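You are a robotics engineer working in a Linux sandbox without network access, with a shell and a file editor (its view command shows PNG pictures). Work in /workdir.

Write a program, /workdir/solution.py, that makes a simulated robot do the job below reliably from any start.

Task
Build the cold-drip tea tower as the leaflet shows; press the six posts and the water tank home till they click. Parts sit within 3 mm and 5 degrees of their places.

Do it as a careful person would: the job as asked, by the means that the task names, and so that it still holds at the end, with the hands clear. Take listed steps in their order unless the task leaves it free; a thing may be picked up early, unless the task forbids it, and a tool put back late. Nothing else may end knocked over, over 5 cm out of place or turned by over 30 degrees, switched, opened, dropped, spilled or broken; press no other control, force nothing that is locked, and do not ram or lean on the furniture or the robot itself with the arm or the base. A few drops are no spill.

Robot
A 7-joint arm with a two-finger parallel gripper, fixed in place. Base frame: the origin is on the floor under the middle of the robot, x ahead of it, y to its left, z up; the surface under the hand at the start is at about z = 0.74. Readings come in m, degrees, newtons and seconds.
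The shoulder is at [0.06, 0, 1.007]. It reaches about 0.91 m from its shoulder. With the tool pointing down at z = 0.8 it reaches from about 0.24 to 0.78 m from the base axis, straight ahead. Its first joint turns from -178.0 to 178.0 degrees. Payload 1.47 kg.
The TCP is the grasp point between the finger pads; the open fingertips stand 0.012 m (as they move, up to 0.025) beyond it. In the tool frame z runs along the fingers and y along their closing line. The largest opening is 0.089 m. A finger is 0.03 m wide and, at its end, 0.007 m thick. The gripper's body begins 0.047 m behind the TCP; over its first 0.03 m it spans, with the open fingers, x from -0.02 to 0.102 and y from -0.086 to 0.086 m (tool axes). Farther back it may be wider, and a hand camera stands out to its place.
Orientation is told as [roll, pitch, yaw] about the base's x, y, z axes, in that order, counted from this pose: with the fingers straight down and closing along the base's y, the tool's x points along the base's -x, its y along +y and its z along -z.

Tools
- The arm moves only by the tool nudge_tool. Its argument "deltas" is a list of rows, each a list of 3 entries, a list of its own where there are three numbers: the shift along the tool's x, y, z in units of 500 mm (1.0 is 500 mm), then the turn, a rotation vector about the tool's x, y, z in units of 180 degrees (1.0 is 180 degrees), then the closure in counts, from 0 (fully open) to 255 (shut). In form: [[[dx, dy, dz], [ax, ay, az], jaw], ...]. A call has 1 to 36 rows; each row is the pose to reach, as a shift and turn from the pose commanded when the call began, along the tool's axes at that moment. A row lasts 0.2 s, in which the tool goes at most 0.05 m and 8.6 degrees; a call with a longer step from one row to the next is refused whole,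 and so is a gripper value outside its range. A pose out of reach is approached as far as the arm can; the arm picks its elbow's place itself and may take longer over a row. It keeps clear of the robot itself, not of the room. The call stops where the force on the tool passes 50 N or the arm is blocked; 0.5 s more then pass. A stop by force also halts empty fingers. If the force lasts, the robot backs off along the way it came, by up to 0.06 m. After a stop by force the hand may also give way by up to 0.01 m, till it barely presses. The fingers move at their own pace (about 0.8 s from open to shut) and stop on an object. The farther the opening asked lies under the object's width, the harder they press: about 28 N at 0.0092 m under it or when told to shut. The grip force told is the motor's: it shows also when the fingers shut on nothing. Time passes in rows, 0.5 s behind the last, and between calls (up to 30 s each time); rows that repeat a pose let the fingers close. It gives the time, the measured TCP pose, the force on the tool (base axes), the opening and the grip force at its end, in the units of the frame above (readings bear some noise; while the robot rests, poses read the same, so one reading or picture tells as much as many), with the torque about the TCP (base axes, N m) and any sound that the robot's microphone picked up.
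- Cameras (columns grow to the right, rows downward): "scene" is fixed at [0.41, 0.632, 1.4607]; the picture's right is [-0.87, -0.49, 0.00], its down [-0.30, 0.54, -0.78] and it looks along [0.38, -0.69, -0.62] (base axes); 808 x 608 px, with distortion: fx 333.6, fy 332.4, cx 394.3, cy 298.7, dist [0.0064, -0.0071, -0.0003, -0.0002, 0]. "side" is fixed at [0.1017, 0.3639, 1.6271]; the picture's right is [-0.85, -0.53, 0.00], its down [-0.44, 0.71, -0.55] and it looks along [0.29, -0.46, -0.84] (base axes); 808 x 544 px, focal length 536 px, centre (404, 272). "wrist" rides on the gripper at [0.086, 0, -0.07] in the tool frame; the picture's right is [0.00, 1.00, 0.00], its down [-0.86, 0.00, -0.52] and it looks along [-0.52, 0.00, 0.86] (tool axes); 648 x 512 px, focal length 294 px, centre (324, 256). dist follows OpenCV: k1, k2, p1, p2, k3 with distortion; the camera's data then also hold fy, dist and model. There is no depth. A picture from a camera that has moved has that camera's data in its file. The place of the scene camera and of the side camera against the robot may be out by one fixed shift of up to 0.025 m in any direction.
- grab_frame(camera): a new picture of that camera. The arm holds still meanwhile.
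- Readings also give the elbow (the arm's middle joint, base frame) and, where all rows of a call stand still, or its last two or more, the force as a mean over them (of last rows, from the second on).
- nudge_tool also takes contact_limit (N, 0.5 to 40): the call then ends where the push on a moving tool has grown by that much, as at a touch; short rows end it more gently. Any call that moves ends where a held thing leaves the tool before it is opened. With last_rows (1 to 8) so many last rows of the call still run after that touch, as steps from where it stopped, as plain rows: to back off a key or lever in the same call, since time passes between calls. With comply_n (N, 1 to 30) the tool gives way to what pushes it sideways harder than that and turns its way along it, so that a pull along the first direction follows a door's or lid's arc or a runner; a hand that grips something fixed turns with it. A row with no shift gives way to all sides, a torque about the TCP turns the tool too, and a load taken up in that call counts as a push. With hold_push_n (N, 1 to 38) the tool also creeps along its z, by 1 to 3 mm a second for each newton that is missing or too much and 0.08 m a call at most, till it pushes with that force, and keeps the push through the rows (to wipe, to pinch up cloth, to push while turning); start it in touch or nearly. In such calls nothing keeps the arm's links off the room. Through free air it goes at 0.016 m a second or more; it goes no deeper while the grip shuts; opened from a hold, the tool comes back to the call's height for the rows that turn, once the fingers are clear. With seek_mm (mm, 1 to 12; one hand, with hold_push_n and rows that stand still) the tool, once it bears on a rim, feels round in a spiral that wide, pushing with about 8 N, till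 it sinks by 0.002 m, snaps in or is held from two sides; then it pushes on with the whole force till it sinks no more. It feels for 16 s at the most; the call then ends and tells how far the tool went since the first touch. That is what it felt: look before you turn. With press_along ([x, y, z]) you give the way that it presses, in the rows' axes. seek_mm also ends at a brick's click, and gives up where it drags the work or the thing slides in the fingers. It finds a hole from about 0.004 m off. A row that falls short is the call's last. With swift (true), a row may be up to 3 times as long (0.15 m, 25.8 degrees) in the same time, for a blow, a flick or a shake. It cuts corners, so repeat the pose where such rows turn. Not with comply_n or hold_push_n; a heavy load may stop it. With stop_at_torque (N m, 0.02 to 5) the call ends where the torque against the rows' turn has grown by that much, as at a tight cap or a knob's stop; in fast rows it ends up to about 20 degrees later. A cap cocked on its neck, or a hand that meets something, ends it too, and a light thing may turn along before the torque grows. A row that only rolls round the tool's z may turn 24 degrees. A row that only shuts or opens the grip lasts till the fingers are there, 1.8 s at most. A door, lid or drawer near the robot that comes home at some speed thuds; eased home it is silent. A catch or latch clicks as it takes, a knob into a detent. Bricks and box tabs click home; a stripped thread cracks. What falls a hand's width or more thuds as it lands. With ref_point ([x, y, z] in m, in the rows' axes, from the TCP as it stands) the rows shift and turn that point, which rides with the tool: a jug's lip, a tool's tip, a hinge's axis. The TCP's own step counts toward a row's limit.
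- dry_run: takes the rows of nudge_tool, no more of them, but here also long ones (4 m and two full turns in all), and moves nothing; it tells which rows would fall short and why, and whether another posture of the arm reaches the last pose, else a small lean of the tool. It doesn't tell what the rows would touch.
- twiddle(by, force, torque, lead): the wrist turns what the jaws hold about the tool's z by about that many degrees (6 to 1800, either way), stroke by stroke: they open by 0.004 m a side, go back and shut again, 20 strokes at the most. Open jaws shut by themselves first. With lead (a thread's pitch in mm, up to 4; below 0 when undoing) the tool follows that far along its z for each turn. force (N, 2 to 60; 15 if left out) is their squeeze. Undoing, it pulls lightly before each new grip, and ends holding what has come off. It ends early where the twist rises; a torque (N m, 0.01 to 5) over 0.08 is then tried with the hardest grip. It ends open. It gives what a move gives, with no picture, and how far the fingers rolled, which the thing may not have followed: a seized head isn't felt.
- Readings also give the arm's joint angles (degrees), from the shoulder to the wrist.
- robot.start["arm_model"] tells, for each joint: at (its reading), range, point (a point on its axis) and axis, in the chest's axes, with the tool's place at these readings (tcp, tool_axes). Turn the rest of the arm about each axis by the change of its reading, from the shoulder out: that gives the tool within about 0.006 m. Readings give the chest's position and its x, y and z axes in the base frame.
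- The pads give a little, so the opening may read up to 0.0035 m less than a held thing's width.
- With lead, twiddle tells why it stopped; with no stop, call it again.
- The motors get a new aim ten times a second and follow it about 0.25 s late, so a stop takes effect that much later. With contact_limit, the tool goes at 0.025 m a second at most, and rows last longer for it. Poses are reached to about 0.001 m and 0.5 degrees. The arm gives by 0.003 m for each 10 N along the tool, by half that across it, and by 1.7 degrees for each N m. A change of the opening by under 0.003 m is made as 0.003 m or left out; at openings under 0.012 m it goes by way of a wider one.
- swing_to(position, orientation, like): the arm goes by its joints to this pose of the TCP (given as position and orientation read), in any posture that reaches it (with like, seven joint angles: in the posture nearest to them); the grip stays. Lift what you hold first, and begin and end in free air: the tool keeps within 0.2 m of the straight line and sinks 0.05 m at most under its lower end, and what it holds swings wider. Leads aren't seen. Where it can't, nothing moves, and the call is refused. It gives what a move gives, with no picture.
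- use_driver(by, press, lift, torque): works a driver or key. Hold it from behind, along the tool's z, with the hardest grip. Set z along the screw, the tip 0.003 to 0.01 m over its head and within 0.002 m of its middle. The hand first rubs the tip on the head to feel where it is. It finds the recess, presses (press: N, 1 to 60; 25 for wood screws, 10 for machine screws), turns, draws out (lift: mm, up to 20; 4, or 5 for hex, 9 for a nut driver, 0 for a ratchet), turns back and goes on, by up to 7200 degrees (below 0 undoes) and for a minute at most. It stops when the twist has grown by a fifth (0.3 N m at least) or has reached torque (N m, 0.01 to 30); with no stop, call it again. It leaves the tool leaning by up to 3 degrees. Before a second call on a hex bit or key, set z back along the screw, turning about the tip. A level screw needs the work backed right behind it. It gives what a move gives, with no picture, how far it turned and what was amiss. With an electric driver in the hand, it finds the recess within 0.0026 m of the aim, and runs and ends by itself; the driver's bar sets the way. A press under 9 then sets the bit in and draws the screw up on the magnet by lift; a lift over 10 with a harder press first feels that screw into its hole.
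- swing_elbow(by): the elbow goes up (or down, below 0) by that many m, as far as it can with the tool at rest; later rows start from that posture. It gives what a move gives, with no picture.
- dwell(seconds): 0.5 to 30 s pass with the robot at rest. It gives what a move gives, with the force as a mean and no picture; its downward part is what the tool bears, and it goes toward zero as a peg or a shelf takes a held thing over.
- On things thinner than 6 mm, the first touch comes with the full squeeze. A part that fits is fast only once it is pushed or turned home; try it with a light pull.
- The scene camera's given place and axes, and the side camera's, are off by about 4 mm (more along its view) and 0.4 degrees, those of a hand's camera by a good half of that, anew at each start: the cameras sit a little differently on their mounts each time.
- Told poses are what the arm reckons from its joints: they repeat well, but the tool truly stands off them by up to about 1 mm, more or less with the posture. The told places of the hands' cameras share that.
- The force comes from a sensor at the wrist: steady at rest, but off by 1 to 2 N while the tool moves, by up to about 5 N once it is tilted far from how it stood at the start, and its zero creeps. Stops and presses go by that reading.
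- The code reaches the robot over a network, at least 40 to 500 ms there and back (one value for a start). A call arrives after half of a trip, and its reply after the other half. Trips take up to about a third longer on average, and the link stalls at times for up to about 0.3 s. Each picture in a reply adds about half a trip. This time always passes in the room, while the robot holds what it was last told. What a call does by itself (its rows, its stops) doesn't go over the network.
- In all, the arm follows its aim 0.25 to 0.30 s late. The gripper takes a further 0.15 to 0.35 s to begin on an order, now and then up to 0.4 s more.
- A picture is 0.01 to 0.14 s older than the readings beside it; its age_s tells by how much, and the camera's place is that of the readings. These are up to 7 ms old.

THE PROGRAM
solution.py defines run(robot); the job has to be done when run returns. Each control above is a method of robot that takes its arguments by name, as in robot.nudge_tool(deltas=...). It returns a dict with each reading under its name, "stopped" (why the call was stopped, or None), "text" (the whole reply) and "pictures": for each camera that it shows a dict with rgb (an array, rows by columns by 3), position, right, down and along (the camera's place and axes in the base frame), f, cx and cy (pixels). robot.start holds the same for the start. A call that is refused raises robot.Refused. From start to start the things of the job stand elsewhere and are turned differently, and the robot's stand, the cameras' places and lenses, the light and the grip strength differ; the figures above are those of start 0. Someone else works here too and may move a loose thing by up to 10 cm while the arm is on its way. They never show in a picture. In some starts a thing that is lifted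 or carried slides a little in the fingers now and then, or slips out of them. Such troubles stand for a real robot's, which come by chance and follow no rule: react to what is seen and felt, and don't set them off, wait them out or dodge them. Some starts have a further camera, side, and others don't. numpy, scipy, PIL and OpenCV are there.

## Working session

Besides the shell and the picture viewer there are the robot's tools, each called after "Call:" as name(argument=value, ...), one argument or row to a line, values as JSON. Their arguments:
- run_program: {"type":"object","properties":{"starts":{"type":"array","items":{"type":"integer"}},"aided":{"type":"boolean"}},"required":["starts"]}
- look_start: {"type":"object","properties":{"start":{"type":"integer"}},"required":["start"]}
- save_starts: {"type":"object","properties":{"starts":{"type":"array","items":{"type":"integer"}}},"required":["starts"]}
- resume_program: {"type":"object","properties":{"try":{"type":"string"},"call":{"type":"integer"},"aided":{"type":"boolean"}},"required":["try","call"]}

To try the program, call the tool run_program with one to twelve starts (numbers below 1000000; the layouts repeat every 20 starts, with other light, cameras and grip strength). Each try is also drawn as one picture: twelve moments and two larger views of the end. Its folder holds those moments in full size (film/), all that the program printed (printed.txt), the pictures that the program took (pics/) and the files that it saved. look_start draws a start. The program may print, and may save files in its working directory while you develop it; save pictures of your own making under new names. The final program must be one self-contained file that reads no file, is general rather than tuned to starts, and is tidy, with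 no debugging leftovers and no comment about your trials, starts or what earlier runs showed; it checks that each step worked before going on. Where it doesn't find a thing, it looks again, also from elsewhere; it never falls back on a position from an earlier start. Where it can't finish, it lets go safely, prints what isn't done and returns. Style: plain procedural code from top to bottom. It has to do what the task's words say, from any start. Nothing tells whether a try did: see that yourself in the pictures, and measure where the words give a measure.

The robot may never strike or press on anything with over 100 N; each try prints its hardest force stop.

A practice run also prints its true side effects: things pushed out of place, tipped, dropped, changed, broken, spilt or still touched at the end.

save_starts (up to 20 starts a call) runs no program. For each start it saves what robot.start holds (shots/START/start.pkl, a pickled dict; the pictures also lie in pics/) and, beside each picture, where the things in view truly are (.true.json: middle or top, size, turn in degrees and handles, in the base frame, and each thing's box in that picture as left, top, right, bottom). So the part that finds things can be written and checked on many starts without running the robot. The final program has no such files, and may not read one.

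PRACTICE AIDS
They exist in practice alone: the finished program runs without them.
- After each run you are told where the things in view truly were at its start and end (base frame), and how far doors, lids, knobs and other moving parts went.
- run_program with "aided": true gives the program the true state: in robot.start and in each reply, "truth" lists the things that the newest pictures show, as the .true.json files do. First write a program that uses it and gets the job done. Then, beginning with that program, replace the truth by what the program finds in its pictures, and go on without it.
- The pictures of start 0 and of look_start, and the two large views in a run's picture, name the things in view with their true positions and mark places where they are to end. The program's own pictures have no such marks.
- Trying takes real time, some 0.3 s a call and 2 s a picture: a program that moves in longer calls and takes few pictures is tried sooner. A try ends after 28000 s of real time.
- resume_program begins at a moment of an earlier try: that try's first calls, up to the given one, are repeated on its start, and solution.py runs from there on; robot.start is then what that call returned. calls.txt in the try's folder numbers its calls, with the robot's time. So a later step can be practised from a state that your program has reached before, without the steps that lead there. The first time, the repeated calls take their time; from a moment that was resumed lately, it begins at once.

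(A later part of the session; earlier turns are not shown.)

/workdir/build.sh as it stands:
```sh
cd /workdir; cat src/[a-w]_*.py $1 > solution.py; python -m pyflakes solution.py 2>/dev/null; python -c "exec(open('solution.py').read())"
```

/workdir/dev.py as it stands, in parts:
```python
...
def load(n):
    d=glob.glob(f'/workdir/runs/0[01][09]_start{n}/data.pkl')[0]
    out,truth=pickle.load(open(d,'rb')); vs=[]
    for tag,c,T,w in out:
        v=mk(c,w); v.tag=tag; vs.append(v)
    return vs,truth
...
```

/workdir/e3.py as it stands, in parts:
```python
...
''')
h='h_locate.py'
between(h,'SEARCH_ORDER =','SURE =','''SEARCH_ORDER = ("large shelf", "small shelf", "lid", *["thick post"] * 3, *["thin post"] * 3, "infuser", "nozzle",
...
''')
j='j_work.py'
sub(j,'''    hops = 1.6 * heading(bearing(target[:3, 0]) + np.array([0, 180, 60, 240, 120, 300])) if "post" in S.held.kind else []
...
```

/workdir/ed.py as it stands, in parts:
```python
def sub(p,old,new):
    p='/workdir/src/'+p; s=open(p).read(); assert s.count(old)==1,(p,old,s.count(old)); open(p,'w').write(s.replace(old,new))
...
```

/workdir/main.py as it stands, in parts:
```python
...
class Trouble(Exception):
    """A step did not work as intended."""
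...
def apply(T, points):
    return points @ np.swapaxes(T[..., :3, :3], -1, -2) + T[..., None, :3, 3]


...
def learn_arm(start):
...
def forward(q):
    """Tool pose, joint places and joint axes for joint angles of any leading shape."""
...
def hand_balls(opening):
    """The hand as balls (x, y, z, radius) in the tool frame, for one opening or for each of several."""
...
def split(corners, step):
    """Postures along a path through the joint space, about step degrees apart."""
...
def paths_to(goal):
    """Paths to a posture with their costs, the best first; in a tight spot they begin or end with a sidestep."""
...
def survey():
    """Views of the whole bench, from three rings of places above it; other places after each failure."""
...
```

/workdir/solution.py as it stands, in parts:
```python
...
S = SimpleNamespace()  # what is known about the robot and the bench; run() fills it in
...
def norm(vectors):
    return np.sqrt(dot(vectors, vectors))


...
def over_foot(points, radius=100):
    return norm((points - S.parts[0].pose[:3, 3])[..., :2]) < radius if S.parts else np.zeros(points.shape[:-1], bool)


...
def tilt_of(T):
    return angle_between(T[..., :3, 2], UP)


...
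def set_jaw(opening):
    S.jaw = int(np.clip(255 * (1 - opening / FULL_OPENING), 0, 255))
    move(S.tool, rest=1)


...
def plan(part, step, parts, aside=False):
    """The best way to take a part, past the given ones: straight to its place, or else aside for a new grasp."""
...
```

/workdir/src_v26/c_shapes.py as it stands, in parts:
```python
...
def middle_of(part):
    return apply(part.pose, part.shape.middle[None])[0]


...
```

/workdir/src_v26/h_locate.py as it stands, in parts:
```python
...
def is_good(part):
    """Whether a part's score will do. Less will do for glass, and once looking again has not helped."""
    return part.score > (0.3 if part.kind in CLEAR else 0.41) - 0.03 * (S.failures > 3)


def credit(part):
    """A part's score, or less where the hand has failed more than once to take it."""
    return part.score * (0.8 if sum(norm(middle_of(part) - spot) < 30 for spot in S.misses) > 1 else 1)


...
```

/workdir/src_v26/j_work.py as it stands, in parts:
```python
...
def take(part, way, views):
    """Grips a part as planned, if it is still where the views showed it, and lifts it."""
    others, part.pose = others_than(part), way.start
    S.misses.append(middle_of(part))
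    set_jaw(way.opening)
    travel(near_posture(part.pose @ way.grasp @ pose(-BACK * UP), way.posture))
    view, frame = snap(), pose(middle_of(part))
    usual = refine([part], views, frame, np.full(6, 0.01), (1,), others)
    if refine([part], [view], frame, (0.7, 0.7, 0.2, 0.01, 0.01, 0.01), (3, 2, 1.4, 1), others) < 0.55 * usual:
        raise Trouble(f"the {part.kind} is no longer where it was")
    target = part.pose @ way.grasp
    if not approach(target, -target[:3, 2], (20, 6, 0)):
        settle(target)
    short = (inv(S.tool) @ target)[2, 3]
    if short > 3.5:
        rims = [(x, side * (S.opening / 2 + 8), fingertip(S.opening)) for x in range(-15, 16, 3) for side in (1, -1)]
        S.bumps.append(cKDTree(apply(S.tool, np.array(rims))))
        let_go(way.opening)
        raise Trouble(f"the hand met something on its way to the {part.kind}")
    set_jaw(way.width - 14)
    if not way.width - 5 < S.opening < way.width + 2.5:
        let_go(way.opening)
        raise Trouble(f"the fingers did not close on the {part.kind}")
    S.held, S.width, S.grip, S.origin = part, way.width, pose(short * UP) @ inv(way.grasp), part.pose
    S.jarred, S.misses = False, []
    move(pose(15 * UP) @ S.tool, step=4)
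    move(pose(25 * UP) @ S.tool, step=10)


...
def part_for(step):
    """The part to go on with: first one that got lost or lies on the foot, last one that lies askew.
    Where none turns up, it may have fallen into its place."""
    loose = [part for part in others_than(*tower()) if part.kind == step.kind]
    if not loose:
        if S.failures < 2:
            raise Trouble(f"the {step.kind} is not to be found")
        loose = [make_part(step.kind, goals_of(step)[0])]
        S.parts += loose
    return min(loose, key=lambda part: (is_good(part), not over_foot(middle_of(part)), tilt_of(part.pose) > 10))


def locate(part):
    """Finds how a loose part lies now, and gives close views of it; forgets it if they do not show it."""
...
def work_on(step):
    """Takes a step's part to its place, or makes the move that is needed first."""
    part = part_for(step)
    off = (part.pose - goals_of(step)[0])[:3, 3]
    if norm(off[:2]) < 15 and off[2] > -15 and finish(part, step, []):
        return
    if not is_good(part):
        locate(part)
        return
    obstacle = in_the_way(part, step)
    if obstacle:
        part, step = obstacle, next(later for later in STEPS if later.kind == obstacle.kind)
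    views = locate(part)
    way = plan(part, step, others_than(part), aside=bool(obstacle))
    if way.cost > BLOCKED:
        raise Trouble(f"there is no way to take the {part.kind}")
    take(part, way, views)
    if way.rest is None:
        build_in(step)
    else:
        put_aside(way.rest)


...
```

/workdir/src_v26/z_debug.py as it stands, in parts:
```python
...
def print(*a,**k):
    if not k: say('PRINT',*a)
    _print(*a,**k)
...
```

```bash
cd /workdir; export OMP_NUM_THREADS=1 OPENBLAS_NUM_THREADS=1; python - <<'E'
from ed import *
sub('h_locate.py','''def credit(part):
    """A part's score, or less where the hand has failed more than once to take it."""
    return part.score * (0.8 if sum(norm(middle_of(part) - spot) < 30 for spot in S.misses) > 1 else 1)
''','''def misses_of(part):
    """How often the hand has failed to take a part from that spot."""
    return sum(norm(middle_of(part) - spot) < 30 for spot in S.misses)


def credit(part):
    """A part's score, or less where it has been missed more than once."""
    return part.score * (0.8 if misses_of(part) > 1 else 1)
''')
sub('j_work.py','''    S.misses.append(middle_of(part))
    set_jaw(way.opening)''','''    set_jaw(way.opening)''')
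sub('j_work.py','''    views = locate(part)
    way = plan(''','''    views = locate(part)
    S.misses.append(middle_of(part))
    way = plan(''')
sub('j_work.py','''    """The part to go on with: first one that got lost or lies on the foot, last one that lies askew.
''','''    """The part to go on with: first one that got lost or lies on the foot, last one that was missed or lies askew.
''')
sub('j_work.py','''    return min(loose, key=lambda part: (is_good(part), not over_foot(middle_of(part)), tilt_of(part.pose) > 10))
''','''    return min(loose, key=lambda part: (is_good(part), not over_foot(middle_of(part)), misses_of(part),
                                        tilt_of(part.pose) > 10))
''')
E
sh build.sh; awk 'length>120' solution.py; cat src/c_shapes.py src/d_sight.py
```

```text
# ---------------------------------------------------------------- the parts' shapes

# Turned parts: corners (radius, height) from the bottom up and back to the axis,
# and one letter per stretch between them for what it is made of.
SKINS = dict(o="oak", w="walnut", b="brass", a="amber", s="steel", u="blue", k="cork", h="white", d="dark", g="glass")
OUTLINES = {
    "foot": ([(0, 0), (86, 0), (86, 22), (27.4, 22), (27.4, 15), (0, 15)], "ooooo"),
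    "carafe": ([(0, 0), (26.5, 0), (26.5, 45), (19.7, 61.5), (19.8, 72), (21, 78), (0, 78)], "gggkg-"),
    "thick post": ([(0, 0), (5.2, 0), (6, 3), (6, 10.2), (10.1, 10.2), (10.35, 13), (10.35, 105), (10.1, 108.2),
                    (3.4, 108.3), (3.4, 118.3), (1.8, 122), (0, 122)], "ooowwwwwbbb"),
    "thin post": ([(0, 0), (3.7, 0), (4.5, 3), (4.5, 10.2), (7.1, 10.2), (7.35, 13), (7.35, 89), (7.1, 92.2),
                   (3.4, 92.3), (3.4, 102.3), (1.8, 106), (0, 106)], "ooowwwwwbbb"),
    "amber glass": ([(0, 0), (12, 0), (13.8, 5), (13.8, 22.4), (25.2, 22.4), (25.8, 70), (23.2, 70), (23.2, 26.4),
                     (11.6, 26), (0, 26)], "-aaaaaaa-"),
    "infuser": ([(0, 0), (22.5, 0), (22.5, 35), (27, 35), (27, 47), (24.5, 47), (24.3, 38), (20.4, 38), (20.4, 3),
                 (0, 3)], "sssssssss"),
    "dish": ([(0, 0), (2.5, 0), (23.7, 0), (23.7, 7.5), (26.9, 7.5), (26.8, 16.8), (2.5, 8), (0, 8)], "duuuuud"),
    "nozzle": ([(0, 0), (3, 0), (7, 9), (7, 21), (14.9, 21), (14.9, 42), (8.35, 42), (8.35, 28), (0, 28)], "bbbbbbbb"),
    "tank": ([(0, 0), (7.9, 0), (7.9, 12.5), (29, 21.8), (29.2, 63.8), (29.2, 70), (26.2, 70), (26.2, 23.2),
              (0, 14)], "ggggh---"),
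    "lid": ([(0, 0), (25.3, 0), (25.3, 7.5), (29.4, 7.5), (29.4, 11.3), (7.3, 13), (8.8, 24.5), (7.5, 27), (0, 27)],
            "wwwwwbbb"),
    "knob": ([(0, 21), (4.7, 21), (4.7, 27), (0, 27)], "ddd"),
}
KNOB_POSE = pose((0, 0, 27)) @ pitch(90)  # on the nozzle
# Shelves: radius of the hub, and distance to the middle of an arm's round end.
SHELVES = {"large shelf": (33, 70), "small shelf": (26, 47)}
SHELF_HEIGHT, ARM_RADIUS = 15.0, 14.0
# Holes: distance from the axis, radius and the heights at which they show.
HOLES = {
    "foot": [(68, 6.35, [22])],
    "large shelf": [(0, 14.85, [0, 15]), (46, 4.8, [15]), (68, 4.2, [0, 15])],
    "small shelf": [(0, 7.85, [0, 15]), (46, 4.25, [0, 15])],
}
CLEAR = ("carafe", "tank")
KEYED = (*HOLES, "nozzle")  # the parts that are not alike all round
TWO_ENDED = ("thick post", "thin post", "amber glass", "infuser")  # when these lie, their ends are easily mixed up
FIELD_STEP, FIELD_MARGIN = 0.25, 25


def revolve(rows, count):
    """Copies of samples (each a few vectors) spread round the z axis."""
    rows = np.array(rows, float)
    turns = spin(np.arange(count) * 360 / count)[:, None, :3, :3]
    return (rows @ np.swapaxes(turns, -1, -2)).reshape(-1, *rows.shape[1:])


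def lathe(corners, skins):
    """Samples and distance function of a turned piece.

    An edge sample is a point, the edge's direction and the normals of the two faces that meet there;
    only where the surface is smooth, and shows as an outline, are these two nearly equal.
    A face sample is a point, its normal, and comes with a skin.
    """
    corners = np.insert(np.array(corners, float), 1, 0, axis=1)
    ways = unit(np.diff(corners, axis=0))
    normals = np.cross((0, 1, 0), ways)
    edges, faces, face_skins = [], [], []
    for k, skin in enumerate(skins):
        start, end = corners[k:k + 2]
        if k and (skin != skins[k - 1] or ways[k] @ ways[k - 1] < 0.9):
            count = 48 if skins[k - 1:k + 1].count("d") == 1 else int(np.clip(1.6 * start[0], 12, 72))
            edges.append(revolve([[start, (0, 1, 0), normals[k - 1], normals[k] / 2]], count))
        count = int(np.ceil(norm(end - start) / 4))
        for point in start + (end - start) * (np.arange(count)[:, None] + 0.5) / count:
            if skin != "-":
                faces.append(revolve([[point, normals[k]]], int(np.ceil(1.5 * point[0])) + 2))
                face_skins += [skin] * len(faces[-1])
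                if abs(ways[k, 2]) > 0.3:
                    sides = apply(spin(np.array([2.5, -2.5])), normals[k:k + 1])[:, 0]
                    edges.append(revolve([[point, ways[k], *sides]], 72))
    low = -corners[:, 0].max() - FIELD_MARGIN, -FIELD_MARGIN
    size = np.array([-2 * low[0], corners[:, 2].max() + 2 * FIELD_MARGIN]) / FIELD_STEP
    section = np.vstack([corners[:, ::2], corners[::-1, ::2] * (-1, 1)])
    solid = np.zeros(size[::-1].astype(int), np.uint8)
    cv2.fillPoly(solid, [np.int32(np.round((section - low) / FIELD_STEP))], 1)
    field = cv2.distanceTransform(1 - solid, cv2.DIST_L2, 0) - cv2.distanceTransform(solid, cv2.DIST_L2, 0)

    def distance(points):
        cells = (np.stack([norm(points[..., :2]), points[..., 2]], -1) - low) / FIELD_STEP
        inner = np.clip(cells, 0, size - 2)
        return FIELD_STEP * (pick_pixels(field, inner) + norm(cells - inner))

    return np.vstack(edges), np.vstack(faces), face_skins, distance


def shelf(hub, reach):
    """Samples and distance function of a three-armed shelf."""
    def flat_distance(points):
        radius = np.hypot(points[..., 0], points[..., 1])
        arm = radius[..., None] * heading((bearing(points) + 60) % 120 - 60)
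        return np.minimum(radius - hub, np.hypot(np.maximum(arm[..., 0] - reach, 0), arm[..., 1]) - ARM_RADIUS)

    def distance(points):
        both = np.stack([flat_distance(points), np.abs(points[..., 2] - SHELF_HEIGHT / 2) - SHELF_HEIGHT / 2], -1)
        return norm(np.maximum(both, 0)) + np.minimum(both.max(-1), 0)

    rim = [(hub * way, way) for way in heading(np.arange(4.0, 120, 8))]
    rim += [((reach, 0, 0) + ARM_RADIUS * way, way) for way in heading(np.arange(-90.0, 91, 18))]
    rim += [((x, side * ARM_RADIUS, 0), (0, side, 0)) for x in range(reach - 4, 0, -4) for side in (1, -1)]
    rim = revolve(rim, 3)
    points, out = rim[flat_distance(rim[:, 0]) > -0.01].transpose(1, 0, 2)
    grid = np.mgrid[-90:90:4, -90:90:4, :1].reshape(3, -1).T
    grid = grid[flat_distance(grid) < -1]
    edges, faces = [], []
    for height, way in ((0, -UP), (SHELF_HEIGHT, UP)):
        edges.append(np.stack([points + height * UP, np.cross(UP, out), out, way + 0 * out], 1))
        faces.append(np.stack([grid + height * UP, way + 0 * grid], 1))
        faces.append(np.stack([points + height * UP - 2 * way, out], 1))
    faces = np.vstack(faces)
    return np.vstack(edges), faces, ["o"] * len(faces), distance


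def make_shape(kind):
    edges, faces, skins, distance = shelf(*SHELVES[kind]) if kind in SHELVES else lathe(*OUTLINES[kind])
    skins = np.array(skins)
    for offset, radius, heights in HOLES.get(kind, []):
        for height in heights:
            ring = revolve([[(radius, 0, height), (0, 1, 0), UP if height else -UP, (-1, 0, 0)]], 24)
            ring[:, 0, 0] += offset
            edges = np.vstack([edges, revolve(ring, 3 if offset else 1)])
        for way in heading(np.array([0.0, 120, 240])):
            skins[norm((faces[:, 0] - offset * way)[:, :2]) < radius] = "d" if offset else "g"
    if kind == "nozzle":
        knob_edges, knob_faces, knob_skins, knob_distance = lathe(*OUTLINES["knob"])
        body_distance = distance
        edges = np.vstack([edges, carry(KNOB_POSE, knob_edges)])
        faces = np.vstack([faces, carry(KNOB_POSE, knob_faces)])
        skins = np.append(skins, knob_skins)

        def distance(points):
            return np.minimum(body_distance(points), knob_distance(apply(inv(KNOB_POSE), points)))

    middle = UP * faces[:, 0, 2].mean()
    chance = np.random.default_rng(0)
    order = chance.permutation(len(faces))
    return SimpleNamespace(edges=chance.permutation(edges), faces=faces[order], distance=distance, middle=middle,
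                           skins=np.array([list(SKINS).index(s) for s in skins[order]]),
                           radius=norm(edges[:, 0] - middle).max())


def carry(T, samples):
    """Samples (a point and some directions each) moved by a pose."""
    moved = samples @ T[:3, :3].T
    moved[:, 0] += T[:3, 3]
    return moved


SHAPES = {kind: make_shape(kind) for kind in (*OUTLINES, *SHELVES)}


def make_part(kind, T):
    """A part. Once it is built in, place is its pose in the foot's frame, and step the one that put it there."""
    return SimpleNamespace(kind=kind, shape=SHAPES[kind], pose=T, place=None, step=None, score=0.0)


def middle_of(part):
    return apply(part.pose, part.shape.middle[None])[0]


def surface_of(part, count=None):
    return apply(part.pose, part.shape.faces[:count, 0])


def distance_to(parts, points, limit=5.0):
    """Distance from points to the nearest of the parts, up to a limit."""
    nearest = np.full(points.shape[:-1], limit)
    for part in parts:
        near = norm(points - middle_of(part)) < part.shape.radius + limit
        if near.any():
            nearest[near] = np.minimum(nearest[near], part.shape.distance(apply(inv(part.pose), points[near])))
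    return nearest


def fingertip(opening):
    """How far the fingertips stand beyond the TCP."""
    return np.sqrt(55.0 ** 2 - (opening / 2 - 9.0) ** 2) - 30.0


def hand_balls(opening):
    """The hand as balls (x, y, z, radius) in the tool frame, for one opening or for each of several."""
    if np.ndim(opening):
        openings, which = np.unique(opening, return_inverse=True)
        return np.array([hand_balls(one) for one in openings])[which]
    y, z = opening / 2, fingertip(opening)
    half = [(x, y + out, z - back, 2) for x in np.linspace(-13, 13, 5) for out in (2, 5.5) for back in (2, 7)]
    half += [(x, y + out, z - back, 4) for x in (-11, -4, 4, 11) for out in (4, 12) for back in (13, 21, 29, 37, 45)]
    half += [(0, y + 11, z - 52, 12), (0, y + 21, z - 61, 12), (0, y + 32, z - 72, 12)]
    half += [(0, (y + 30) / 2, (z - 110) / 2, 12), (97, 9, -82, 19)]
    half += [(3.5, out, height, 24) for out in (10, 30) for height in (-68, -95, -125)]
    whole = [(-42, 0, -100, 24), (55, 0, -110, 12), (75, 0, -98, 12)]
    whole += [(0, 0, -165, 40), (0, -38, -168, 18), (0, 0, -205, 40)]
    return np.vstack([half, np.multiply(half, (1, -1, 1, 1)), whole])


# ---------------------------------------------------------------- pictures and fitting

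def make_view(picture, opening):
    """What the fitting needs of a wrist picture."""
    told = pose(1000 * np.array(picture["position"]))
    told[:3, :3] = Rotation.from_matrix(np.transpose([picture[k] for k in ("right", "down", "along")])).as_matrix()
    image = cv2.GaussianBlur(picture["rgb"].astype(np.float32), (0, 0), 0.7)
    level = 32 * (cv2.GaussianBlur(image.mean(2), (0, 0), 5)[..., None] + 40)
    across, down = cv2.Scharr(image, -1, 1, 0) / level, cv2.Scharr(image, -1, 0, 1) / level
    slopes = np.dstack([(across ** 2 - down ** 2).sum(2), (2 * across * down).sum(2)])
    view = SimpleNamespace(told=told, tool=told @ inv(WRIST_CAMERA), image=np.float16(image), slopes=slopes, kept={},
                           focal=picture["f"], centre=np.array([picture["cx"], picture["cy"]]) - 0.5,
                           open=np.pad(np.ones_like(picture["rgb"][4:-4, 4:-4, 0]), 4))
    view.grain = np.median(np.sqrt(norm(slopes)))
    balls = hand_balls(opening)
    mask_out(view, apply(view.tool, balls[:, :3]), balls[:, 3])
    return view


def mask_out(view, centres, radii):
    """Marks what some balls cover in a view as not to be seen."""
    pixels, depths = project(view, centres)
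    for pixel, (depth, radius) in zip(pixels.astype(int).tolist(), np.broadcast(depths, radii)):
        if depth > 2 * radius:
            cv2.circle(view.open, pixel, int(view.focal * (radius + 1) / depth), 0, -1)


def camera_of(view):
    return view.told @ S.mount_error


def project(view, points):
    """Pixels and depths of points."""
    camera = camera_of(view)
    local = (points - camera[:3, 3]) @ camera[:3, :3]
    depths = local[..., 2]
    return view.centre + view.focal * local[..., :2] / np.maximum(depths, 1)[..., None], depths


def pick_pixels(image, pixels):
    """The image's values at pixels; beyond its border, those at the border."""
    column = np.clip(pixels[..., 0] + 0.5, 0, image.shape[1] - 1).astype(int)
    return image[np.clip(pixels[..., 1] + 0.5, 0, image.shape[0] - 1).astype(int), column]


def in_sight(view, points):
    """Which points lie in the picture and clear of the hand."""
    pixels, depths = project(view, points)
    return (depths > 20) & (pick_pixels(view.open, pixels) > 0)


def unhidden(view, points, screens):
    """Which points the camera sees past the given parts."""
    rays = unit(camera_of(view)[:3, 3] - points)
    steps = np.cumsum(np.linspace(1.5, 11, 36))
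    screens = [part for part in screens if part.kind not in CLEAR]
    gaps = distance_to(screens, points[:, None] + steps[:, None] * rays[:, None]).min(1)
    return in_sight(view, points) & (gaps > -0.6)


def eye_in(poses, view):
    """The camera's place in the frame of each pose."""
    return (inv(poses) @ camera_of(view))[..., :3, 3]


def facing_edges(view, kind, poses):
    """Which of a part's edge samples are on its outline, or on a side that faces the camera."""
    points, _, one, other = SHAPES[kind].edges.transpose(1, 0, 2)
    first, second = (eye_in(poses, view) @ normals.T > dot(points, normals) for normals in (one, other))
    return np.where(dot(one, other) > 0.995, first != second, first | second | (kind in CLEAR))


def visible_edges(view, parts, screens):
    """Points and directions of the parts' edges and outlines that show in the view."""
    edges = np.vstack([carry(part.pose, part.shape.edges[facing_edges(view, part.kind, part.pose), :2])
                       for part in parts])
    return edges[unhidden(view, edges[:, 0], parts + screens)]


def match_edges(view, edges, spread):
    """For each edge sample: the pixel offset of the likeliest edge in the picture, its weight (0 to 1),
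    and how the sample's own offset grows as it shifts in the room."""
    pixels, depths = project(view, edges[:, 0])
    along = unit(project(view, edges[:, 0] + 0.1 * edges[:, 1])[0] - pixels)
    normal = along[:, ::-1] * (1, -1)
    steps = np.arange(-2 * spread - 1, 2 * spread + 1.1, 0.5)
    line = np.float32(pixels[:, None] + steps[:, None] * normal[:, None])
    slopes = cv2.remap(view.slopes, line, None, cv2.INTER_CUBIC)
    double = np.stack([normal[:, 0] ** 2 - normal[:, 1] ** 2, 2 * normal[:, 0] * normal[:, 1]], -1)
    strength = np.sqrt(np.maximum(dot(slopes, double[:, None]), 0))
    before, peak, after = strength[:, :-2], strength[:, 1:-1], strength[:, 2:]
    offsets = steps[1:-1] + 0.25 * (before - after) / np.minimum(before - 2 * peak + after, -1e-9)
    weights = (peak > np.maximum(before, after)) * peak ** 2 / (peak ** 2 + (3 * view.grain) ** 2)
    weights = weights * np.exp(-0.5 * (offsets / spread) ** 2)
    best = np.arange(len(edges)), (weights * peak ** 0.5).argmax(1)
    pull = np.column_stack([view.focal * normal, -dot(normal, pixels - view.centre)]) / depths[:, None]
    return np.where(weights[best] > 0, offsets[best], 0), weights[best], pull @ camera_of(view)[:3, :3].T


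def levers(frame, points, pull):
    """How the offsets grow with a shift along, and a turn about, each of the frame's axes."""
    return np.hstack([pull @ frame[:3, :3], np.radians(np.cross(points - frame[:3, 3], pull)) @ frame[:3, :3]])


def refine(parts, views, frame, play, spreads=(3, 2, 1.4, 1, 0.7), screens=(), mount_play=1e-4):
    """Moves the parts as one till their edges lie on those in the views, and tells how well they do (0 to 1).

    play says how far they may be off along and about the frame's axes, mount_play the same for the camera's mount.
    """
    stiffness = 1 / np.append(play, mount_play * np.ones(6)) ** 2
    total, fit = np.zeros(12), 0.0
    for spread in spreads:
        shown = [(view, visible_edges(view, parts, list(screens))) for view in views]
        shown = [(view, edges) for view, edges in shown if len(edges)]
        if sum(len(edges) for _, edges in shown) < 15:
            return 0.0
        for _ in range(2):
            rows, offsets, weights = [], [], []
            for view, edges in shown:
                offset, weight, pull = match_edges(view, edges, spread)
                rows.append(np.hstack([levers(frame, edges[:, 0], pull), -levers(camera_of(view), edges[:, 0], pull)]))
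                offsets.append(offset)
                weights.append(weight)
            rows, offsets, weights = np.vstack(rows), np.hstack(offsets), np.hstack(weights)
            weighted = rows.T * weights / spread ** 2
            step = np.linalg.solve(weighted @ rows + np.diag(stiffness), weighted @ offsets - stiffness * total)
            total += step
            shift = frame @ pose(step[:3], step[3:6]) @ inv(frame)
            S.mount_error = S.mount_error @ pose(step[6:9], step[9:])
            for part in parts:
                part.pose = shift @ part.pose
            shown = [(view, carry(shift, edges)) for view, edges in shown]
            fit = weights.mean()
    return fit
```

```bash
cd /workdir; cat src/e_find.py; nproc
```

```text
# ---------------------------------------------------------------- finding the parts

# Colour of each skin against the bench's green, as (warmth, purpleness, brightness): middle and spread.
TONES = dict(oak=((0.70, 0.07, -0.15), (0.10, 0.05, 0.30)), walnut=((0.60, 0.22, -0.80), (0.18, 0.07, 0.30)),
             brass=((1.20, -0.50, -0.30), (0.40, 0.22, 0.70)), amber=((0.90, 0.17, -0.50), (0.25, 0.09, 0.18)),
             steel=((0.03, 0.21, -0.25), (0.05, 0.04, 0.30)), blue=((-0.60, 0.48, -0.35), (0.25, 0.14, 0.50)),
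             cork=((0.60, 0.08, -0.15), (0.18, 0.05, 0.22)), white=((0.06, 0.20, 0.50), (0.05, 0.05, 0.15)),
             dark=((0.50, 0.10, -1.40), (0.80, 0.40, 0.45)), glass=((0.00, 0.11, 0.08), (0.05, 0.035, 0.20)),
             bench=((0.00, 0.00, -0.15), (0.03, 0.025, 0.50)))
MARKS = {"foot": "oak", "large shelf": "oak", "small shelf": "oak", "thick post": "walnut", "thin post": "walnut",
         "lid": "walnut", "carafe": "cork", "amber glass": "amber", "infuser": "steel", "dish": "blue",
         "nozzle": "brass", "tank": "white"}
TILE, REACH = 60, 930


def tones_of(view):
    red, green, blue = np.log(view.image + np.float32(4), dtype=np.float32).transpose(2, 0, 1)
    return np.dstack([red - blue, red + blue - 2 * green, green])


def learn_green(views):
    """The bench's colour: the commonest of the greens."""
    tones = np.vstack([tones_of(view)[::4, ::4][view.open[::4, ::4] > 0] for view in views])
    tones = tones[(tones[:, 1] < -0.12) & (np.abs(tones[:, 0]) < 0.3)]
    if len(tones) < 2000:
        raise Trouble("the bench is not in sight")
    S.green = np.median(tones, 0)
    S.green = np.median(tones[norm((tones - S.green)[:, :2]) < 0.05], 0)


def likeness(view, skin):
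    """How much each pixel looks like the skin (0 to 255); the hand and the border look like nothing."""
    if skin not in view.kept:
        tones = tones_of(view) - np.float32(S.green)
        bench = norm(tones[..., :2]) < 0.04
        if bench.mean() > 0.05:
            tones[..., 2] -= np.median(tones[bench, 2])
        middle, spread = np.float32(TONES[skin])
        off = cv2.transform(((tones - middle) / spread) ** 2, np.full((1, 3), 0.2))
        view.kept[skin] = np.uint8(255 / (1 + off * off * off)) * view.open
    return view.kept[skin]


def bench_spots(centre, count, step):
    """A square grid of points on the bench."""
    steps = (np.arange(count) - (count - 1) / 2) * step
    return np.stack(np.meshgrid(centre[0] + steps, centre[1] + steps, [S.table], indexing="ij"), -1)[:, :, 0]


def top_view(views, skin, spots, height):
    """The mean likeness to a skin over the views, at a height above each spot."""
    total, seen = np.zeros((2,) + spots.shape[:-1])
    for view in views:
        points = spots + height * UP
        sees = in_sight(view, points)
        total += sees * pick_pixels(likeness(view, skin), project(view, points)[0])
        seen += sees
    return total / 255 / np.maximum(seen, 1)


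def attitudes(kind, any_way):
    """Ways in which a part can rest on the bench, or lean on something, as poses over the origin."""
    shape = SHAPES[kind]
    step = np.degrees(8 / shape.radius)
    if kind in HOLES:
        turns = spin(np.arange(0, 120, step))
        if any_way:
            turns = np.vstack([turns] + [pose(turn=15 * way) @ turns for way in heading(np.arange(0.0, 360, 45))])
    else:
        tilts = np.arange(181.0)
        heights = -apply(pitch(tilts) @ spin(90), shape.edges[:, 0] - shape.middle)[..., 2].min(1)
        tilts = tilts[::15] if any_way else tilts[heights == ndimage.minimum_filter1d(heights, 9)]
        counts = [max(1, int(360 * np.sin(np.radians(tilt)) / step)) for tilt in tilts]
        turns = np.vstack([spin(np.arange(count) * 360 / count) @ pitch(tilt) @ spin(90)
                           for tilt, count in zip(tilts, counts)])
    poses = turns @ pose(-shape.middle)
    poses[:, 2, 3] -= apply(poses, shape.edges[:, 0])[..., 2].min(1)
    return poses


def edge_likeness(view, slack):
    """How much of an edge lies within slack pixels (0 to 255), in a layer for each of eight directions."""
    if slack not in view.kept:
        square = np.maximum(view.slopes @ np.float32(heading(np.arange(0.0, 360, 45))[:, :2].T), 0)
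        layers = cv2.dilate(np.uint8(255 * square / (square + (4 * view.grain) ** 2)), np.ones((2 * slack + 1,) * 2))
        view.kept[slack] = np.ascontiguousarray(layers.transpose(2, 0, 1) * view.open)
    return view.kept[slack]


def layers_of(view, starts, ends):
    """The layer for the direction that each edge has in the view."""
    return np.round(bearing(project(view, ends)[0] - project(view, starts)[0]) / 22.5 + 4).astype(int) % 8


def some_of(samples, usable):
    """Up to 32 usable samples for each pose, and which of the 32 are real."""
    order = np.argsort(~usable, axis=1, kind="stable")[:, :32]
    return samples[order], np.take_along_axis(usable, order, 1)


def sweep(view, image, points, real, shifts, layers=0):
    """The image's mean (0 to 1) over the real points of each pose, for each shift of that pose."""
    def index(pixels):
        return np.round(pixels).astype(int) @ (1, image.shape[-1])

    moves = index(project(view, points[0, 0] + shifts)[0] - project(view, points[0, 0])[0])
    places = np.where(real, index(project(view, points)[0]) + layers * view.open.size, -image.size)
    totals = image.take(places[..., None] + moves, mode="clip").sum(1, np.uint16)
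    return totals / (255 * np.maximum(real.sum(1, keepdims=True), 4))


def neutral(kind):
    """The least colour score of a part that lies against others, where colours say little."""
    return 0.22 if kind in CLEAR else 0.3


def over_foot(points, radius=100):
    return norm((points - S.parts[0].pose[:3, 3])[..., :2]) < radius if S.parts else np.zeros(points.shape[:-1], bool)


def aloft(points):
    """Which points are as high as the large shelf or higher."""
    return points[..., 2] > S.table + 115


def colour_scores(kind, poses, shifts, views):
    """How well the part's colours, and their absence round it, match the views: a score per pose and shift."""
    shape = SHAPES[kind]
    shares = np.bincount(shape.skins[(shape.skins != list(SKINS).index("d")) | (kind == "knob")]) ** 0.3
    scores = 0
    for skin in np.flatnonzero(shares):
        points, normals = shape.faces[np.flatnonzero(shape.skins == skin)[:250]].transpose(1, 0, 2)
        outer = dot(points[:, :2], normals[:, :2]) > -1
        for view in views:
            image = likeness(view, list(SKINS.values())[skin])
            sight = unit(eye_in(poses, view))
            facing = sight @ normals.T
            within, real = some_of(points, (facing > 0.1) | (kind in CLEAR))
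            scores = scores + shares[skin] * sweep(view, image, apply(poses, within), real, shifts)
            beyond, real = some_of(points + 6 * normals, (np.abs(facing) < 0.3) & outer)
            rays = beyond + np.linspace(-1, 1, 6)[:, None, None, None] * shape.radius * sight[:, None]
            real &= shape.distance(rays).min(0) > 2
            scores = scores - 0.7 * shares[skin] * sweep(view, image, apply(poses, beyond), real, shifts)
    middles = apply(poses, shape.middle[None]) + shifts
    return np.maximum(scores / shares.sum() / len(views), neutral(kind) * (over_foot(middles) & ~aloft(middles)))


def edge_scores(kind, poses, shifts, views):
    """How well the part's edges match the views: a score per pose and shift."""
    scores = 0
    for view in views:
        edges, real = some_of(SHAPES[kind].edges, facing_edges(view, kind, poses))
        points = apply(poses, edges[:, :, 0])
        layers = layers_of(view, points, apply(poses, edges[:, :, 0] + edges[:, :, 1]))
        slack = int(project(view, points[0, 0])[1] < 350)
        scores = scores + sweep(view, edge_likeness(view, slack), points, real, shifts, layers)
    return scores / len(views)


def best_views(views, point, radius, count):
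    """The nearest views that show the space round a point."""
    probes = point + radius * np.vstack([0 * UP, heading(np.arange(0.0, 360, 45))])
    shown = np.array([in_sight(view, probes).mean() for view in views])
    costs = np.array([norm(camera_of(view)[:3, 3] - point) for view in views]) / (shown + 0.01) ** 2
    return [views[k] for k in np.argsort(costs)[:count] if shown[k] > 0.6]


def tilt_of(T):
    return angle_between(T[..., :3, 2], UP)


def turn_to_knob(nozzle, views):
    """Turns the nozzle about its axis to where the views show its knob."""
    turns = nozzle.pose @ spin(np.arange(0.0, 360, 4))
    shifts = np.mgrid[-1:2:2, -1:2:2, -1:2:2].reshape(3, -1).T
    knobs = turns @ KNOB_POSE
    scores = colour_scores("knob", knobs, shifts, views) * edge_scores("knob", knobs, shifts, views)
    nozzle.pose = turns[scores.max(1).argmax()]


def end_for_end(shape):
    """The half turn that leaves the stoutest stretch of a shape where it is."""
    radii = norm(shape.faces[:, 0, :2])
    return pose(2 * shape.faces[radii > 0.8 * radii.max(), 0, 2].mean() * UP, (180, 0, 0))


def ends_match(part, views, screens):
    """A factor (0.7 to 1) for how well the worse of a part's two ends fits the views, against all of it."""
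    weights, heights = [1e-9], [part.shape.middle[2]]
    for view in views:
        edges = visible_edges(view, [part], screens)
        if len(edges):
            weights = np.append(weights, match_edges(view, edges, 1)[1])
            heights = np.append(heights, apply(inv(part.pose), edges[:, 0])[:, 2])
    ends = np.less(heights, 13), np.greater(heights, part.shape.edges[:, 0, 2].max() - 13)
    return min(1, *(0.7 + (end @ weights / np.mean(weights) + 3) / (end.sum() + 3) / 3 for end in ends))


def turn_to_holes(large_shelf, views):
    """Turns the large shelf over where the views say so: its inner holes show on the top face only."""
    upright = tilt_of(large_shelf.pose) < 90
    spots = apply(large_shelf.pose, 46 * heading(np.array([0, 120, 240])) + upright * SHELF_HEIGHT * UP)
    wood = np.mean([pick_pixels(likeness(view, "oak"), project(view, spots)[0]) for view in views]) > 128
    if wood == upright:
        large_shelf.pose = large_shelf.pose @ end_for_end(large_shelf.shape)


def settle_on(part, views, screens):
    """Refines a loose part's pose and tells how well its edges fit."""
    def fit(tilt_play, spreads):
        play = 6, 6, 6, tilt_play, tilt_play, 6 if part.kind in KEYED else 0.01
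        return refine([part], views, part.pose @ pose(part.shape.middle), play, spreads, screens)

    fit(8, (5, 3, 2, 1.4))
    if part.kind == "nozzle":
        turn_to_knob(part, views)
    if part.kind == "large shelf":
        turn_to_holes(part, views)
    level = min(tilt_of(part.pose), 180 - tilt_of(part.pose)) < 6
    if level:
        part.pose = levelled(part.pose, middle_of(part))
    return fit(0.01 if level else 8, (2, 1.4, 1, 0.7))


def levelled(T, pivot):
    """The pose turned about a point so that its z axis is plumb."""
    return pose(pivot) @ pose(turn=np.degrees(np.cross(T[:3, 2], UP * np.sign(T[2, 2])))) @ pose(-pivot) @ T


def rate(part, views, screens):
    """Refines a guessed part and gives it a score from its edges and colours."""
    views = best_views(views, middle_of(part), part.shape.radius, 6)
    part.score = 0.0
    if views:
        edges = settle_on(part, views, screens)
        colours = colour_scores(part.kind, part.pose[None], np.zeros((1, 3)), views)[0, 0]
        colours = max(colours, neutral(part.kind) * (distance_to(screens, surface_of(part)).min() < 3))
        if part.kind == "amber glass":  # the leaflet has drawings of its colour and size
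            colours = min(colours, 1.2 * edges)
        sunk = max(0, S.table - apply(part.pose, part.shape.edges[:, 0])[:, 2].min() - 3)
        part.score = np.sqrt(edges * colours) * min(1, 0.6 + 0.2 * len(views)) - 0.03 * sunk
        part.score *= 1 - 0.04 * (tilt_of(part.pose) > 150)
    if part.score > 0.25:
        shown, whole = (sum(len(visible_edges(view, [part], some)) for view in views) for some in (screens, []))
        part.score *= min(1, shown / whole / 0.6) ** 0.5
        if part.kind in TWO_ENDED and 30 < tilt_of(part.pose) < 150:
            part.score *= ends_match(part, views, screens)
    return part.score


def overlaps(part, others, share=0.15):
    """Whether a part takes up the same room as one of the others, and does not just lie on it or under it."""
    def inside(a, b):
        return all((distance_to([b], surface_of(a, 300) + lift * UP) < 1).mean() > share for lift in (2.5, -2.5))

    return any(inside(part, other) or inside(other, part) for other in others)


def guess_poses(kind, views, centre, radius, any_way):
    """Rough poses in which the views may show a kind of part, on the bench or on the tower, the likeliest first."""
    spots = bench_spots(centre, 10 * (2 * radius // TILE + 1), TILE / 10)
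    marked = np.max([top_view(views, MARKS[kind], spots, height) for height in (10, 30, 65)], 0)
    marked = ndimage.uniform_filter((marked > 0.3) * 1.0, 16)[5::10, 5::10] > 0.01
    bench = ndimage.uniform_filter(top_view(views, "bench", spots, 0), 34)[5::10, 5::10] > 0.1
    tiles = spots[5::10, 5::10]
    top = max((surface_of(part)[:, 2].max() - S.table for part in tower()), default=0) * aloft(centre)
    upper = [tiles[over_foot(tiles, 80)] + level * UP for level in np.arange(120, top + 1, 24)]
    tiles = np.vstack([tiles[marked & bench], tiles[over_foot(tiles) & (kind != "foot")] + 22 * UP, *upper])
    poses = attitudes(kind, any_way)
    shifts = np.mgrid[-28:32:4, -28:32:4, :17:8].reshape(3, -1).T
    guesses = []
    for tile in tiles[norm((tiles - centre)[:, :2]) < radius]:
        chosen = best_views(views, tile + 30 * UP, 30, 4)
        scores = colour_scores(kind, pose(tile) @ poses, shifts, chosen) if chosen else np.zeros(1)
        if scores.max() > 0.15:
            scores = np.sqrt(scores * edge_scores(kind, pose(tile) @ poses, shifts, chosen)) - 0.002 * shifts[:, 2]
            peaks = ndimage.maximum_filter(scores.reshape(-1, 15, 15, 3), (1, 9, 9, 5))
            scores *= scores == peaks.reshape(scores.shape)
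            for best in {scores[0].argmax(), *np.argsort(-scores, None)[:8 if radius == REACH else 40]}:
                turn, shift = divmod(best, len(shifts))
                guesses.append((scores[turn, shift], pose(tile + shifts[shift]) @ poses[turn]))
    return [T for _, T in sorted(guesses, key=lambda guess: -guess[0])]


def search(kind, views, known, centre, radius, any_way=False):
    """The likeliest poses of a kind of part within a radius of a point, as scored parts, the best first."""
    tried, found = [], []
    for guess in guess_poses(kind, views, centre, radius, any_way):
        part = make_part(kind, guess)
        beside = [angle_between(axis, guess[:3, 2]) for middle, axis in tried if norm(middle - middle_of(part)) < 25]
        if len(beside) >= (5 if radius == REACH else 12) or min(beside, default=90) < 10 or overlaps(part, known, 0.35):
            continue
        tried.append((middle_of(part), guess[:3, 2]))
        if rate(part, views, known) > 0.1 and not overlaps(part, known):
            found.append(part)
        if len(tried) >= (30 if "post" in kind else 16):
            break
    for part in sorted(found, key=lambda part: -part.score)[:3 * (kind in TWO_ENDED)]:
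        reverse = make_part(kind, part.pose @ end_for_end(part.shape))
        if rate(reverse, views, known) > part.score and not overlaps(reverse, known):
            found.append(reverse)
    for part in found:  # among the tower's many edges, more is asked
        part.score *= 1 - 0.12 * aloft(middle_of(part))
    return sorted(found, key=lambda part: -part.score)
2
```

Call:
save_starts(
  starts=[600,601,602,603,604,605,606,607,608,609,610,611,612,613,614,615,616,617,618,619],
)

```text
shots/600: start.pkl, pics/000_scene.true.json, pics/000_wrist.true.json, pics/000_side.true.json
shots/601: start.pkl, pics/000_scene.true.json, pics/000_wrist.true.json, pics/000_side.true.json
shots/602: start.pkl, pics/000_scene.true.json, pics/000_wrist.true.json, pics/000_side.true.json
shots/603: start.pkl, pics/000_scene.true.json, pics/000_wrist.true.json, pics/000_side.true.json
shots/604: start.pkl, pics/000_scene.true.json, pics/000_wrist.true.json, pics/000_side.true.json
shots/605: start.pkl, pics/000_scene.true.json, pics/000_wrist.true.json, pics/000_side.true.json
shots/606: start.pkl, pics/000_scene.true.json, pics/000_wrist.true.json, pics/000_side.true.json
shots/607: start.pkl, pics/000_scene.true.json, pics/000_wrist.true.json, pics/000_side.true.json
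shots/608: start.pkl, pics/000_scene.true.json, pics/000_wrist.true.json, pics/000_side.true.json
shots/609: start.pkl, pics/000_scene.true.json, pics/000_wrist.true.json, pics/000_side.true.json
shots/610: start.pkl, pics/000_scene.true.json, pics/000_wrist.true.json, pics/000_side.true.json
shots/611: start.pkl, pics/000_scene.true.json, pics/000_wrist.true.json, pics/000_side.true.json
shots/612: start.pkl, pics/000_scene.true.json, pics/000_wrist.true.json, pics/000_side.true.json
shots/613: start.pkl, pics/000_scene.true.json, pics/000_wrist.true.json, pics/000_side.true.json
shots/614: start.pkl, pics/000_scene.true.json, pics/000_wrist.true.json, pics/000_side.true.json
shots/615: start.pkl, pics/000_scene.true.json, pics/000_wrist.true.json, pics/000_side.true.json
shots/616: start.pkl, pics/000_scene.true.json, pics/000_wrist.true.json, pics/000_side.true.json
shots/617: start.pkl, pics/000_scene.true.json, pics/000_wrist.true.json, pics/000_side.true.json
shots/618: start.pkl, pics/000_scene.true.json, pics/000_wrist.true.json, pics/000_side.true.json
shots/619: start.pkl, pics/000_scene.true.json, pics/000_wrist.true.json, pics/000_side.true.json
```

Call:
save_starts(
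  starts=[620,621,622,623,624,625,626,627,628,629,630,631,632,633,634,635,636,637,638,639],
)

```text
shots/620: start.pkl, pics/000_scene.true.json, pics/000_wrist.true.json, pics/000_side.true.json
shots/621: start.pkl, pics/000_scene.true.json, pics/000_wrist.true.json, pics/000_side.true.json
shots/622: start.pkl, pics/000_scene.true.json, pics/000_wrist.true.json, pics/000_side.true.json
shots/623: start.pkl, pics/000_scene.true.json, pics/000_wrist.true.json, pics/000_side.true.json
shots/624: start.pkl, pics/000_scene.true.json, pics/000_wrist.true.json, pics/000_side.true.json
shots/625: start.pkl, pics/000_scene.true.json, pics/000_wrist.true.json, pics/000_side.true.json
shots/626: start.pkl, pics/000_scene.true.json, pics/000_wrist.true.json, pics/000_side.true.json
shots/627: start.pkl, pics/000_scene.true.json, pics/000_wrist.true.json, pics/000_side.true.json
shots/628: start.pkl, pics/000_scene.true.json, pics/000_wrist.true.json, pics/000_side.true.json
shots/629: start.pkl, pics/000_scene.true.json, pics/000_wrist.true.json, pics/000_side.true.json
shots/630: start.pkl, pics/000_scene.true.json, pics/000_wrist.true.json, pics/000_side.true.json
shots/631: start.pkl, pics/000_scene.true.json, pics/000_wrist.true.json, pics/000_side.true.json
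shots/632: start.pkl, pics/000_scene.true.json, pics/000_wrist.true.json, pics/000_side.true.json
shots/633: start.pkl, pics/000_scene.true.json, pics/000_wrist.true.json, pics/000_side.true.json
shots/634: start.pkl, pics/000_scene.true.json, pics/000_wrist.true.json, pics/000_side.true.json
shots/635: start.pkl, pics/000_scene.true.json, pics/000_wrist.true.json, pics/000_side.true.json
shots/636: start.pkl, pics/000_scene.true.json, pics/000_wrist.true.json, pics/000_side.true.json
shots/637: start.pkl, pics/000_scene.true.json, pics/000_wrist.true.json, pics/000_side.true.json
shots/638: start.pkl, pics/000_scene.true.json, pics/000_wrist.true.json, pics/000_side.true.json
shots/639: start.pkl, pics/000_scene.true.json, pics/000_wrist.true.json, pics/000_side.true.json
```

```bash
cd /workdir; export OMP_NUM_THREADS=1 OPENBLAS_NUM_THREADS=1; cat > u64.py <<'E'
from dev import *
import dev
low=[]
class Done(Exception): pass
def travel(goal):
    cost,path=paths_to(goal)[0]
    ps=split([S.q,*path],2); tools=forward(ps)[0]
    b=hand_balls(S.opening); z=(apply(tools,b[:,:3])[...,2]-b[:,3]).min(1)-740
    r=norm((tools[:,:3,3]-S.shoulder)[:,:2])
    low.append((int(z.min()),round(float(cost),1),len(path),'far %d z there %d'%(r.max(),z[r.argmax()])))
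    if cost>50: raise Trouble('x')
    S.q=goal
    if not ALL: raise Done
dev.__dict__['travel']=travel; dev.__dict__['snap']=lambda:None
for n in range(600,640):
    st=pickle.load(open(f'shots/{n}/start.pkl','rb')); learn_arm(st); q0=np.array(st['joint angles']); ALL=n<602
    S.q=q0; S.opening=14; S.parts=[]; S.clutter=None; low.clear()
    try: survey()
    except Done: pass
    print(n,q0.round(),'z0',int(forward(q0)[0][2,3]-740),low[0],len(low),min(l[0] for l in low),st['chest position'])
E
python u64.py
```

```text
600 [-35.   1.  -2.  96.   0.  83. 144.] z0 346 (322, 1.2, 2, 'far 479 z there 322') 23 287 [0.0001, -0.0002, 1.0071]
601 [  55.  -14.  -22.  118.   -6.   75. -145.] z0 301 (279, 1.1, 2, 'far 407 z there 279') 23 279 [-0.0, -0.0, 1.007]
602 [-96. -45.  61. 117.  38.  89. 135.] z0 303 (286, 1.2, 2, 'far 415 z there 332') 1 286 [-0.0001, -0.0, 1.007]
603 [  65.  -35.  -33.  132.  -19.   79. -139.] z0 295 (274, 1.1, 2, 'far 334 z there 274') 1 274 [0.0, 0.0, 1.0071]
604 [  40.   -3.    2.  117.    0.   66. -139.] z0 244 (225, 1.0, 2, 'far 452 z there 225') 1 225 [0.0, 0.0, 1.007]
605 [-35. -12.  -6. 113.  -1.  80. 139.] z0 331 (307, 1.1, 2, 'far 416 z there 312') 1 307 [0.0, 0.0002, 1.0071]
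606 [  67.  -28.    2.  123.    1.   85. -112.] z0 349 (324, 1.1, 1, 'far 331 z there 324') 1 324 [-0.0001, -0.0, 1.0069]
607 [-32. -23.   5. 123.   2.  80. 152.] z0 325 (300, 1.1, 2, 'far 415 z there 332') 1 300 [0.0002, -0.0001, 1.007]
608 [  38.    1.    2.  100.   -0.   78. -140.] z0 318 (296, 1.1, 2, 'far 481 z there 296') 1 296 [0.0, -0.0, 1.0068]
609 [-36. -13.  -3. 115.  -1.  78. 142.] z0 321 (298, 1.1, 2, 'far 415 z there 318') 1 298 [0.0002, -0.0, 1.0069]
610 [  57.  -29.   -0.  136.   -0.   73. -123.] z0 277 (256, 1.0, 2, 'far 328 z there 256') 1 256 [-0.0, 0.0, 1.007]
611 [-46. -16.   1. 126.   0.  70. 135.] z0 272 (250, 1.0, 2, 'far 415 z there 332') 1 250 [-0.0, -0.0001, 1.007]
612 [-62. -25.   1. 123.   0.  82. 119.] z0 339 (314, 1.1, 1, 'far 415 z there 332') 1 314 [-0.0, -0.0002, 1.007]
613 [  63.  -24.    1.  121.    0.   83. -115.] z0 344 (320, 1.1, 1, 'far 350 z there 320') 1 320 [-0.0001, -0.0001, 1.007]
614 [  50.    3.    1.   96.    0.   81. -129.] z0 334 (313, 1.1, 2, 'far 486 z there 313') 1 313 [-0.0001, 0.0002, 1.007]
615 [  84.  -42.  -54.  120.  -33.   88. -141.] z0 313 (294, 1.2, 2, 'far 377 z there 294') 1 294 [0.0002, 0.0, 1.007]
616 [-58.  -3.  -1. 107.  -0.  76. 121.] z0 309 (286, 1.1, 2, 'far 462 z there 286') 1 286 [-0.0, 0.0, 1.0071]
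617 [  64.    4.   -0.   99.    0.   77. -116.] z0 309 (289, 1.1, 1, 'far 488 z there 289') 1 289 [-0.0002, -0.0001, 1.0071]
618 [  59.  -26.    1.  122.    0.   84. -120.] z0 344 (320, 1.1, 1, 'far 342 z there 320') 1 320 [-0.0, -0.0001, 1.007]
619 [  64.  -37.  -35.  125.  -20.   87. -144.] z0 334 (312, 1.1, 2, 'far 331 z there 312') 1 312 [0.0001, -0.0, 1.007]
620 [-25.  -6. -17. 106.  -2.  80. 138.] z0 336 (312, 1.2, 2, 'far 446 z there 312') 1 312 [0.0001, -0.0001, 1.0071]
621 [  71.  -37.  -40.  126.  -23.   84. -140.] z0 316 (295, 1.1, 2, 'far 343 z there 295') 1 295 [-0.0, 0.0, 1.007]
622 [-93. -45.  60. 114.  38.  92. 140.] z0 321 (304, 1.2, 2, 'far 415 z there 332') 1 304 [0.0001, -0.0, 1.0071]
623 [  32.    2.    5.  110.   -0.   68. -144.] z0 254 (234, 1.1, 2, 'far 479 z there 234') 1 234 [-0.0002, 0.0, 1.007]
624 [  44.  -12.   -3.  110.   -1.   82. -139.] z0 346 (322, 1.1, 2, 'far 410 z there 322') 1 322 [-0.0002, -0.0, 1.0071]
625 [  80.  -50.  -48.  123.  -34.   94. -139.] z0 326 (309, 1.2, 2, 'far 338 z there 309') 1 309 [-0.0002, -0.0, 1.007]
626 [  57.  -20.   -0.  127.   -0.   73. -123.] z0 287 (265, 1.0, 2, 'far 373 z there 265') 1 265 [-0.0001, -0.0001, 1.007]
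627 [-92. -51.  46. 122.  34.  97. 126.] z0 341 (323, 1.2, 2, 'far 415 z there 332') 1 323 [-0.0001, -0.0001, 1.0067]
628 [  67.  -16.   -1.  123.   -0.   74. -114.] z0 294 (273, 1.0, 1, 'far 390 z there 273') 1 273 [-0.0, 0.0002, 1.007]
629 [  84.   62. -120.  117.   51.  100.  136.] z0 291 (275, 1.9, 6, 'far 414 z there 359') 1 275 [-0.0, -0.0001, 1.0069]
630 [  63.  -34.  -28.  129.  -15.   83. -138.] z0 318 (295, 1.1, 2, 'far 327 z there 295') 1 295 [0.0, -0.0, 1.0069]
631 [  70.  -49.  -42.  127.  -30.   93. -142.] z0 328 (309, 1.1, 2, 'far 314 z there 309') 1 309 [0.0001, 0.0001, 1.007]
632 [  28.   -4.    0.  107.    0.   77. -152.] z0 313 (290, 1.2, 2, 'far 454 z there 290') 1 290 [0.0001, 0.0001, 1.0071]
633 [  41.    1.    1.   99.    0.   81. -138.] z0 333 (311, 1.1, 2, 'far 475 z there 311') 1 311 [-0.0, 0.0, 1.0072]
634 [  52.    4.    0.   92.   -0.   84. -128.] z0 351 (329, 1.1, 2, 'far 486 z there 329') 1 329 [0.0001, -0.0001, 1.0069]
635 [ 96.   4.   0. 102.   0.  74. -84.] z0 287 (269, 1.0, 1, 'far 492 z there 269') 1 269 [0.0001, 0.0, 1.007]
636 [-93. -46.  60. 114.  38.  92. 139.] z0 318 (302, 1.2, 2, 'far 415 z there 332') 1 302 [0.0001, -0.0001, 1.007]
637 [  40.    2.    2.  100.   -0.   78. -138.] z0 315 (294, 1.1, 2, 'far 481 z there 294') 1 294 [0.0002, -0.0001, 1.007]
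638 [  66.  -36.  -34.  122.  -19.   89. -142.] z0 348 (326, 1.1, 2, 'far 332 z there 326') 1 326 [-0.0001, -0.0001, 1.0071]
639 [  61.   -8.    1.  119.    0.   69. -118.] z0 268 (248, 1.0, 1, 'far 427 z there 248') 1 248 [0.0001, -0.0, 1.0071]
```

```bash
cd /workdir; sh build.sh; cp solution.py final_b.py; cp -r src src_v27; wc -l solution.py; grep -n "pickle\|open(\|truth" solution.py
```

```text
1794 solution.py
```

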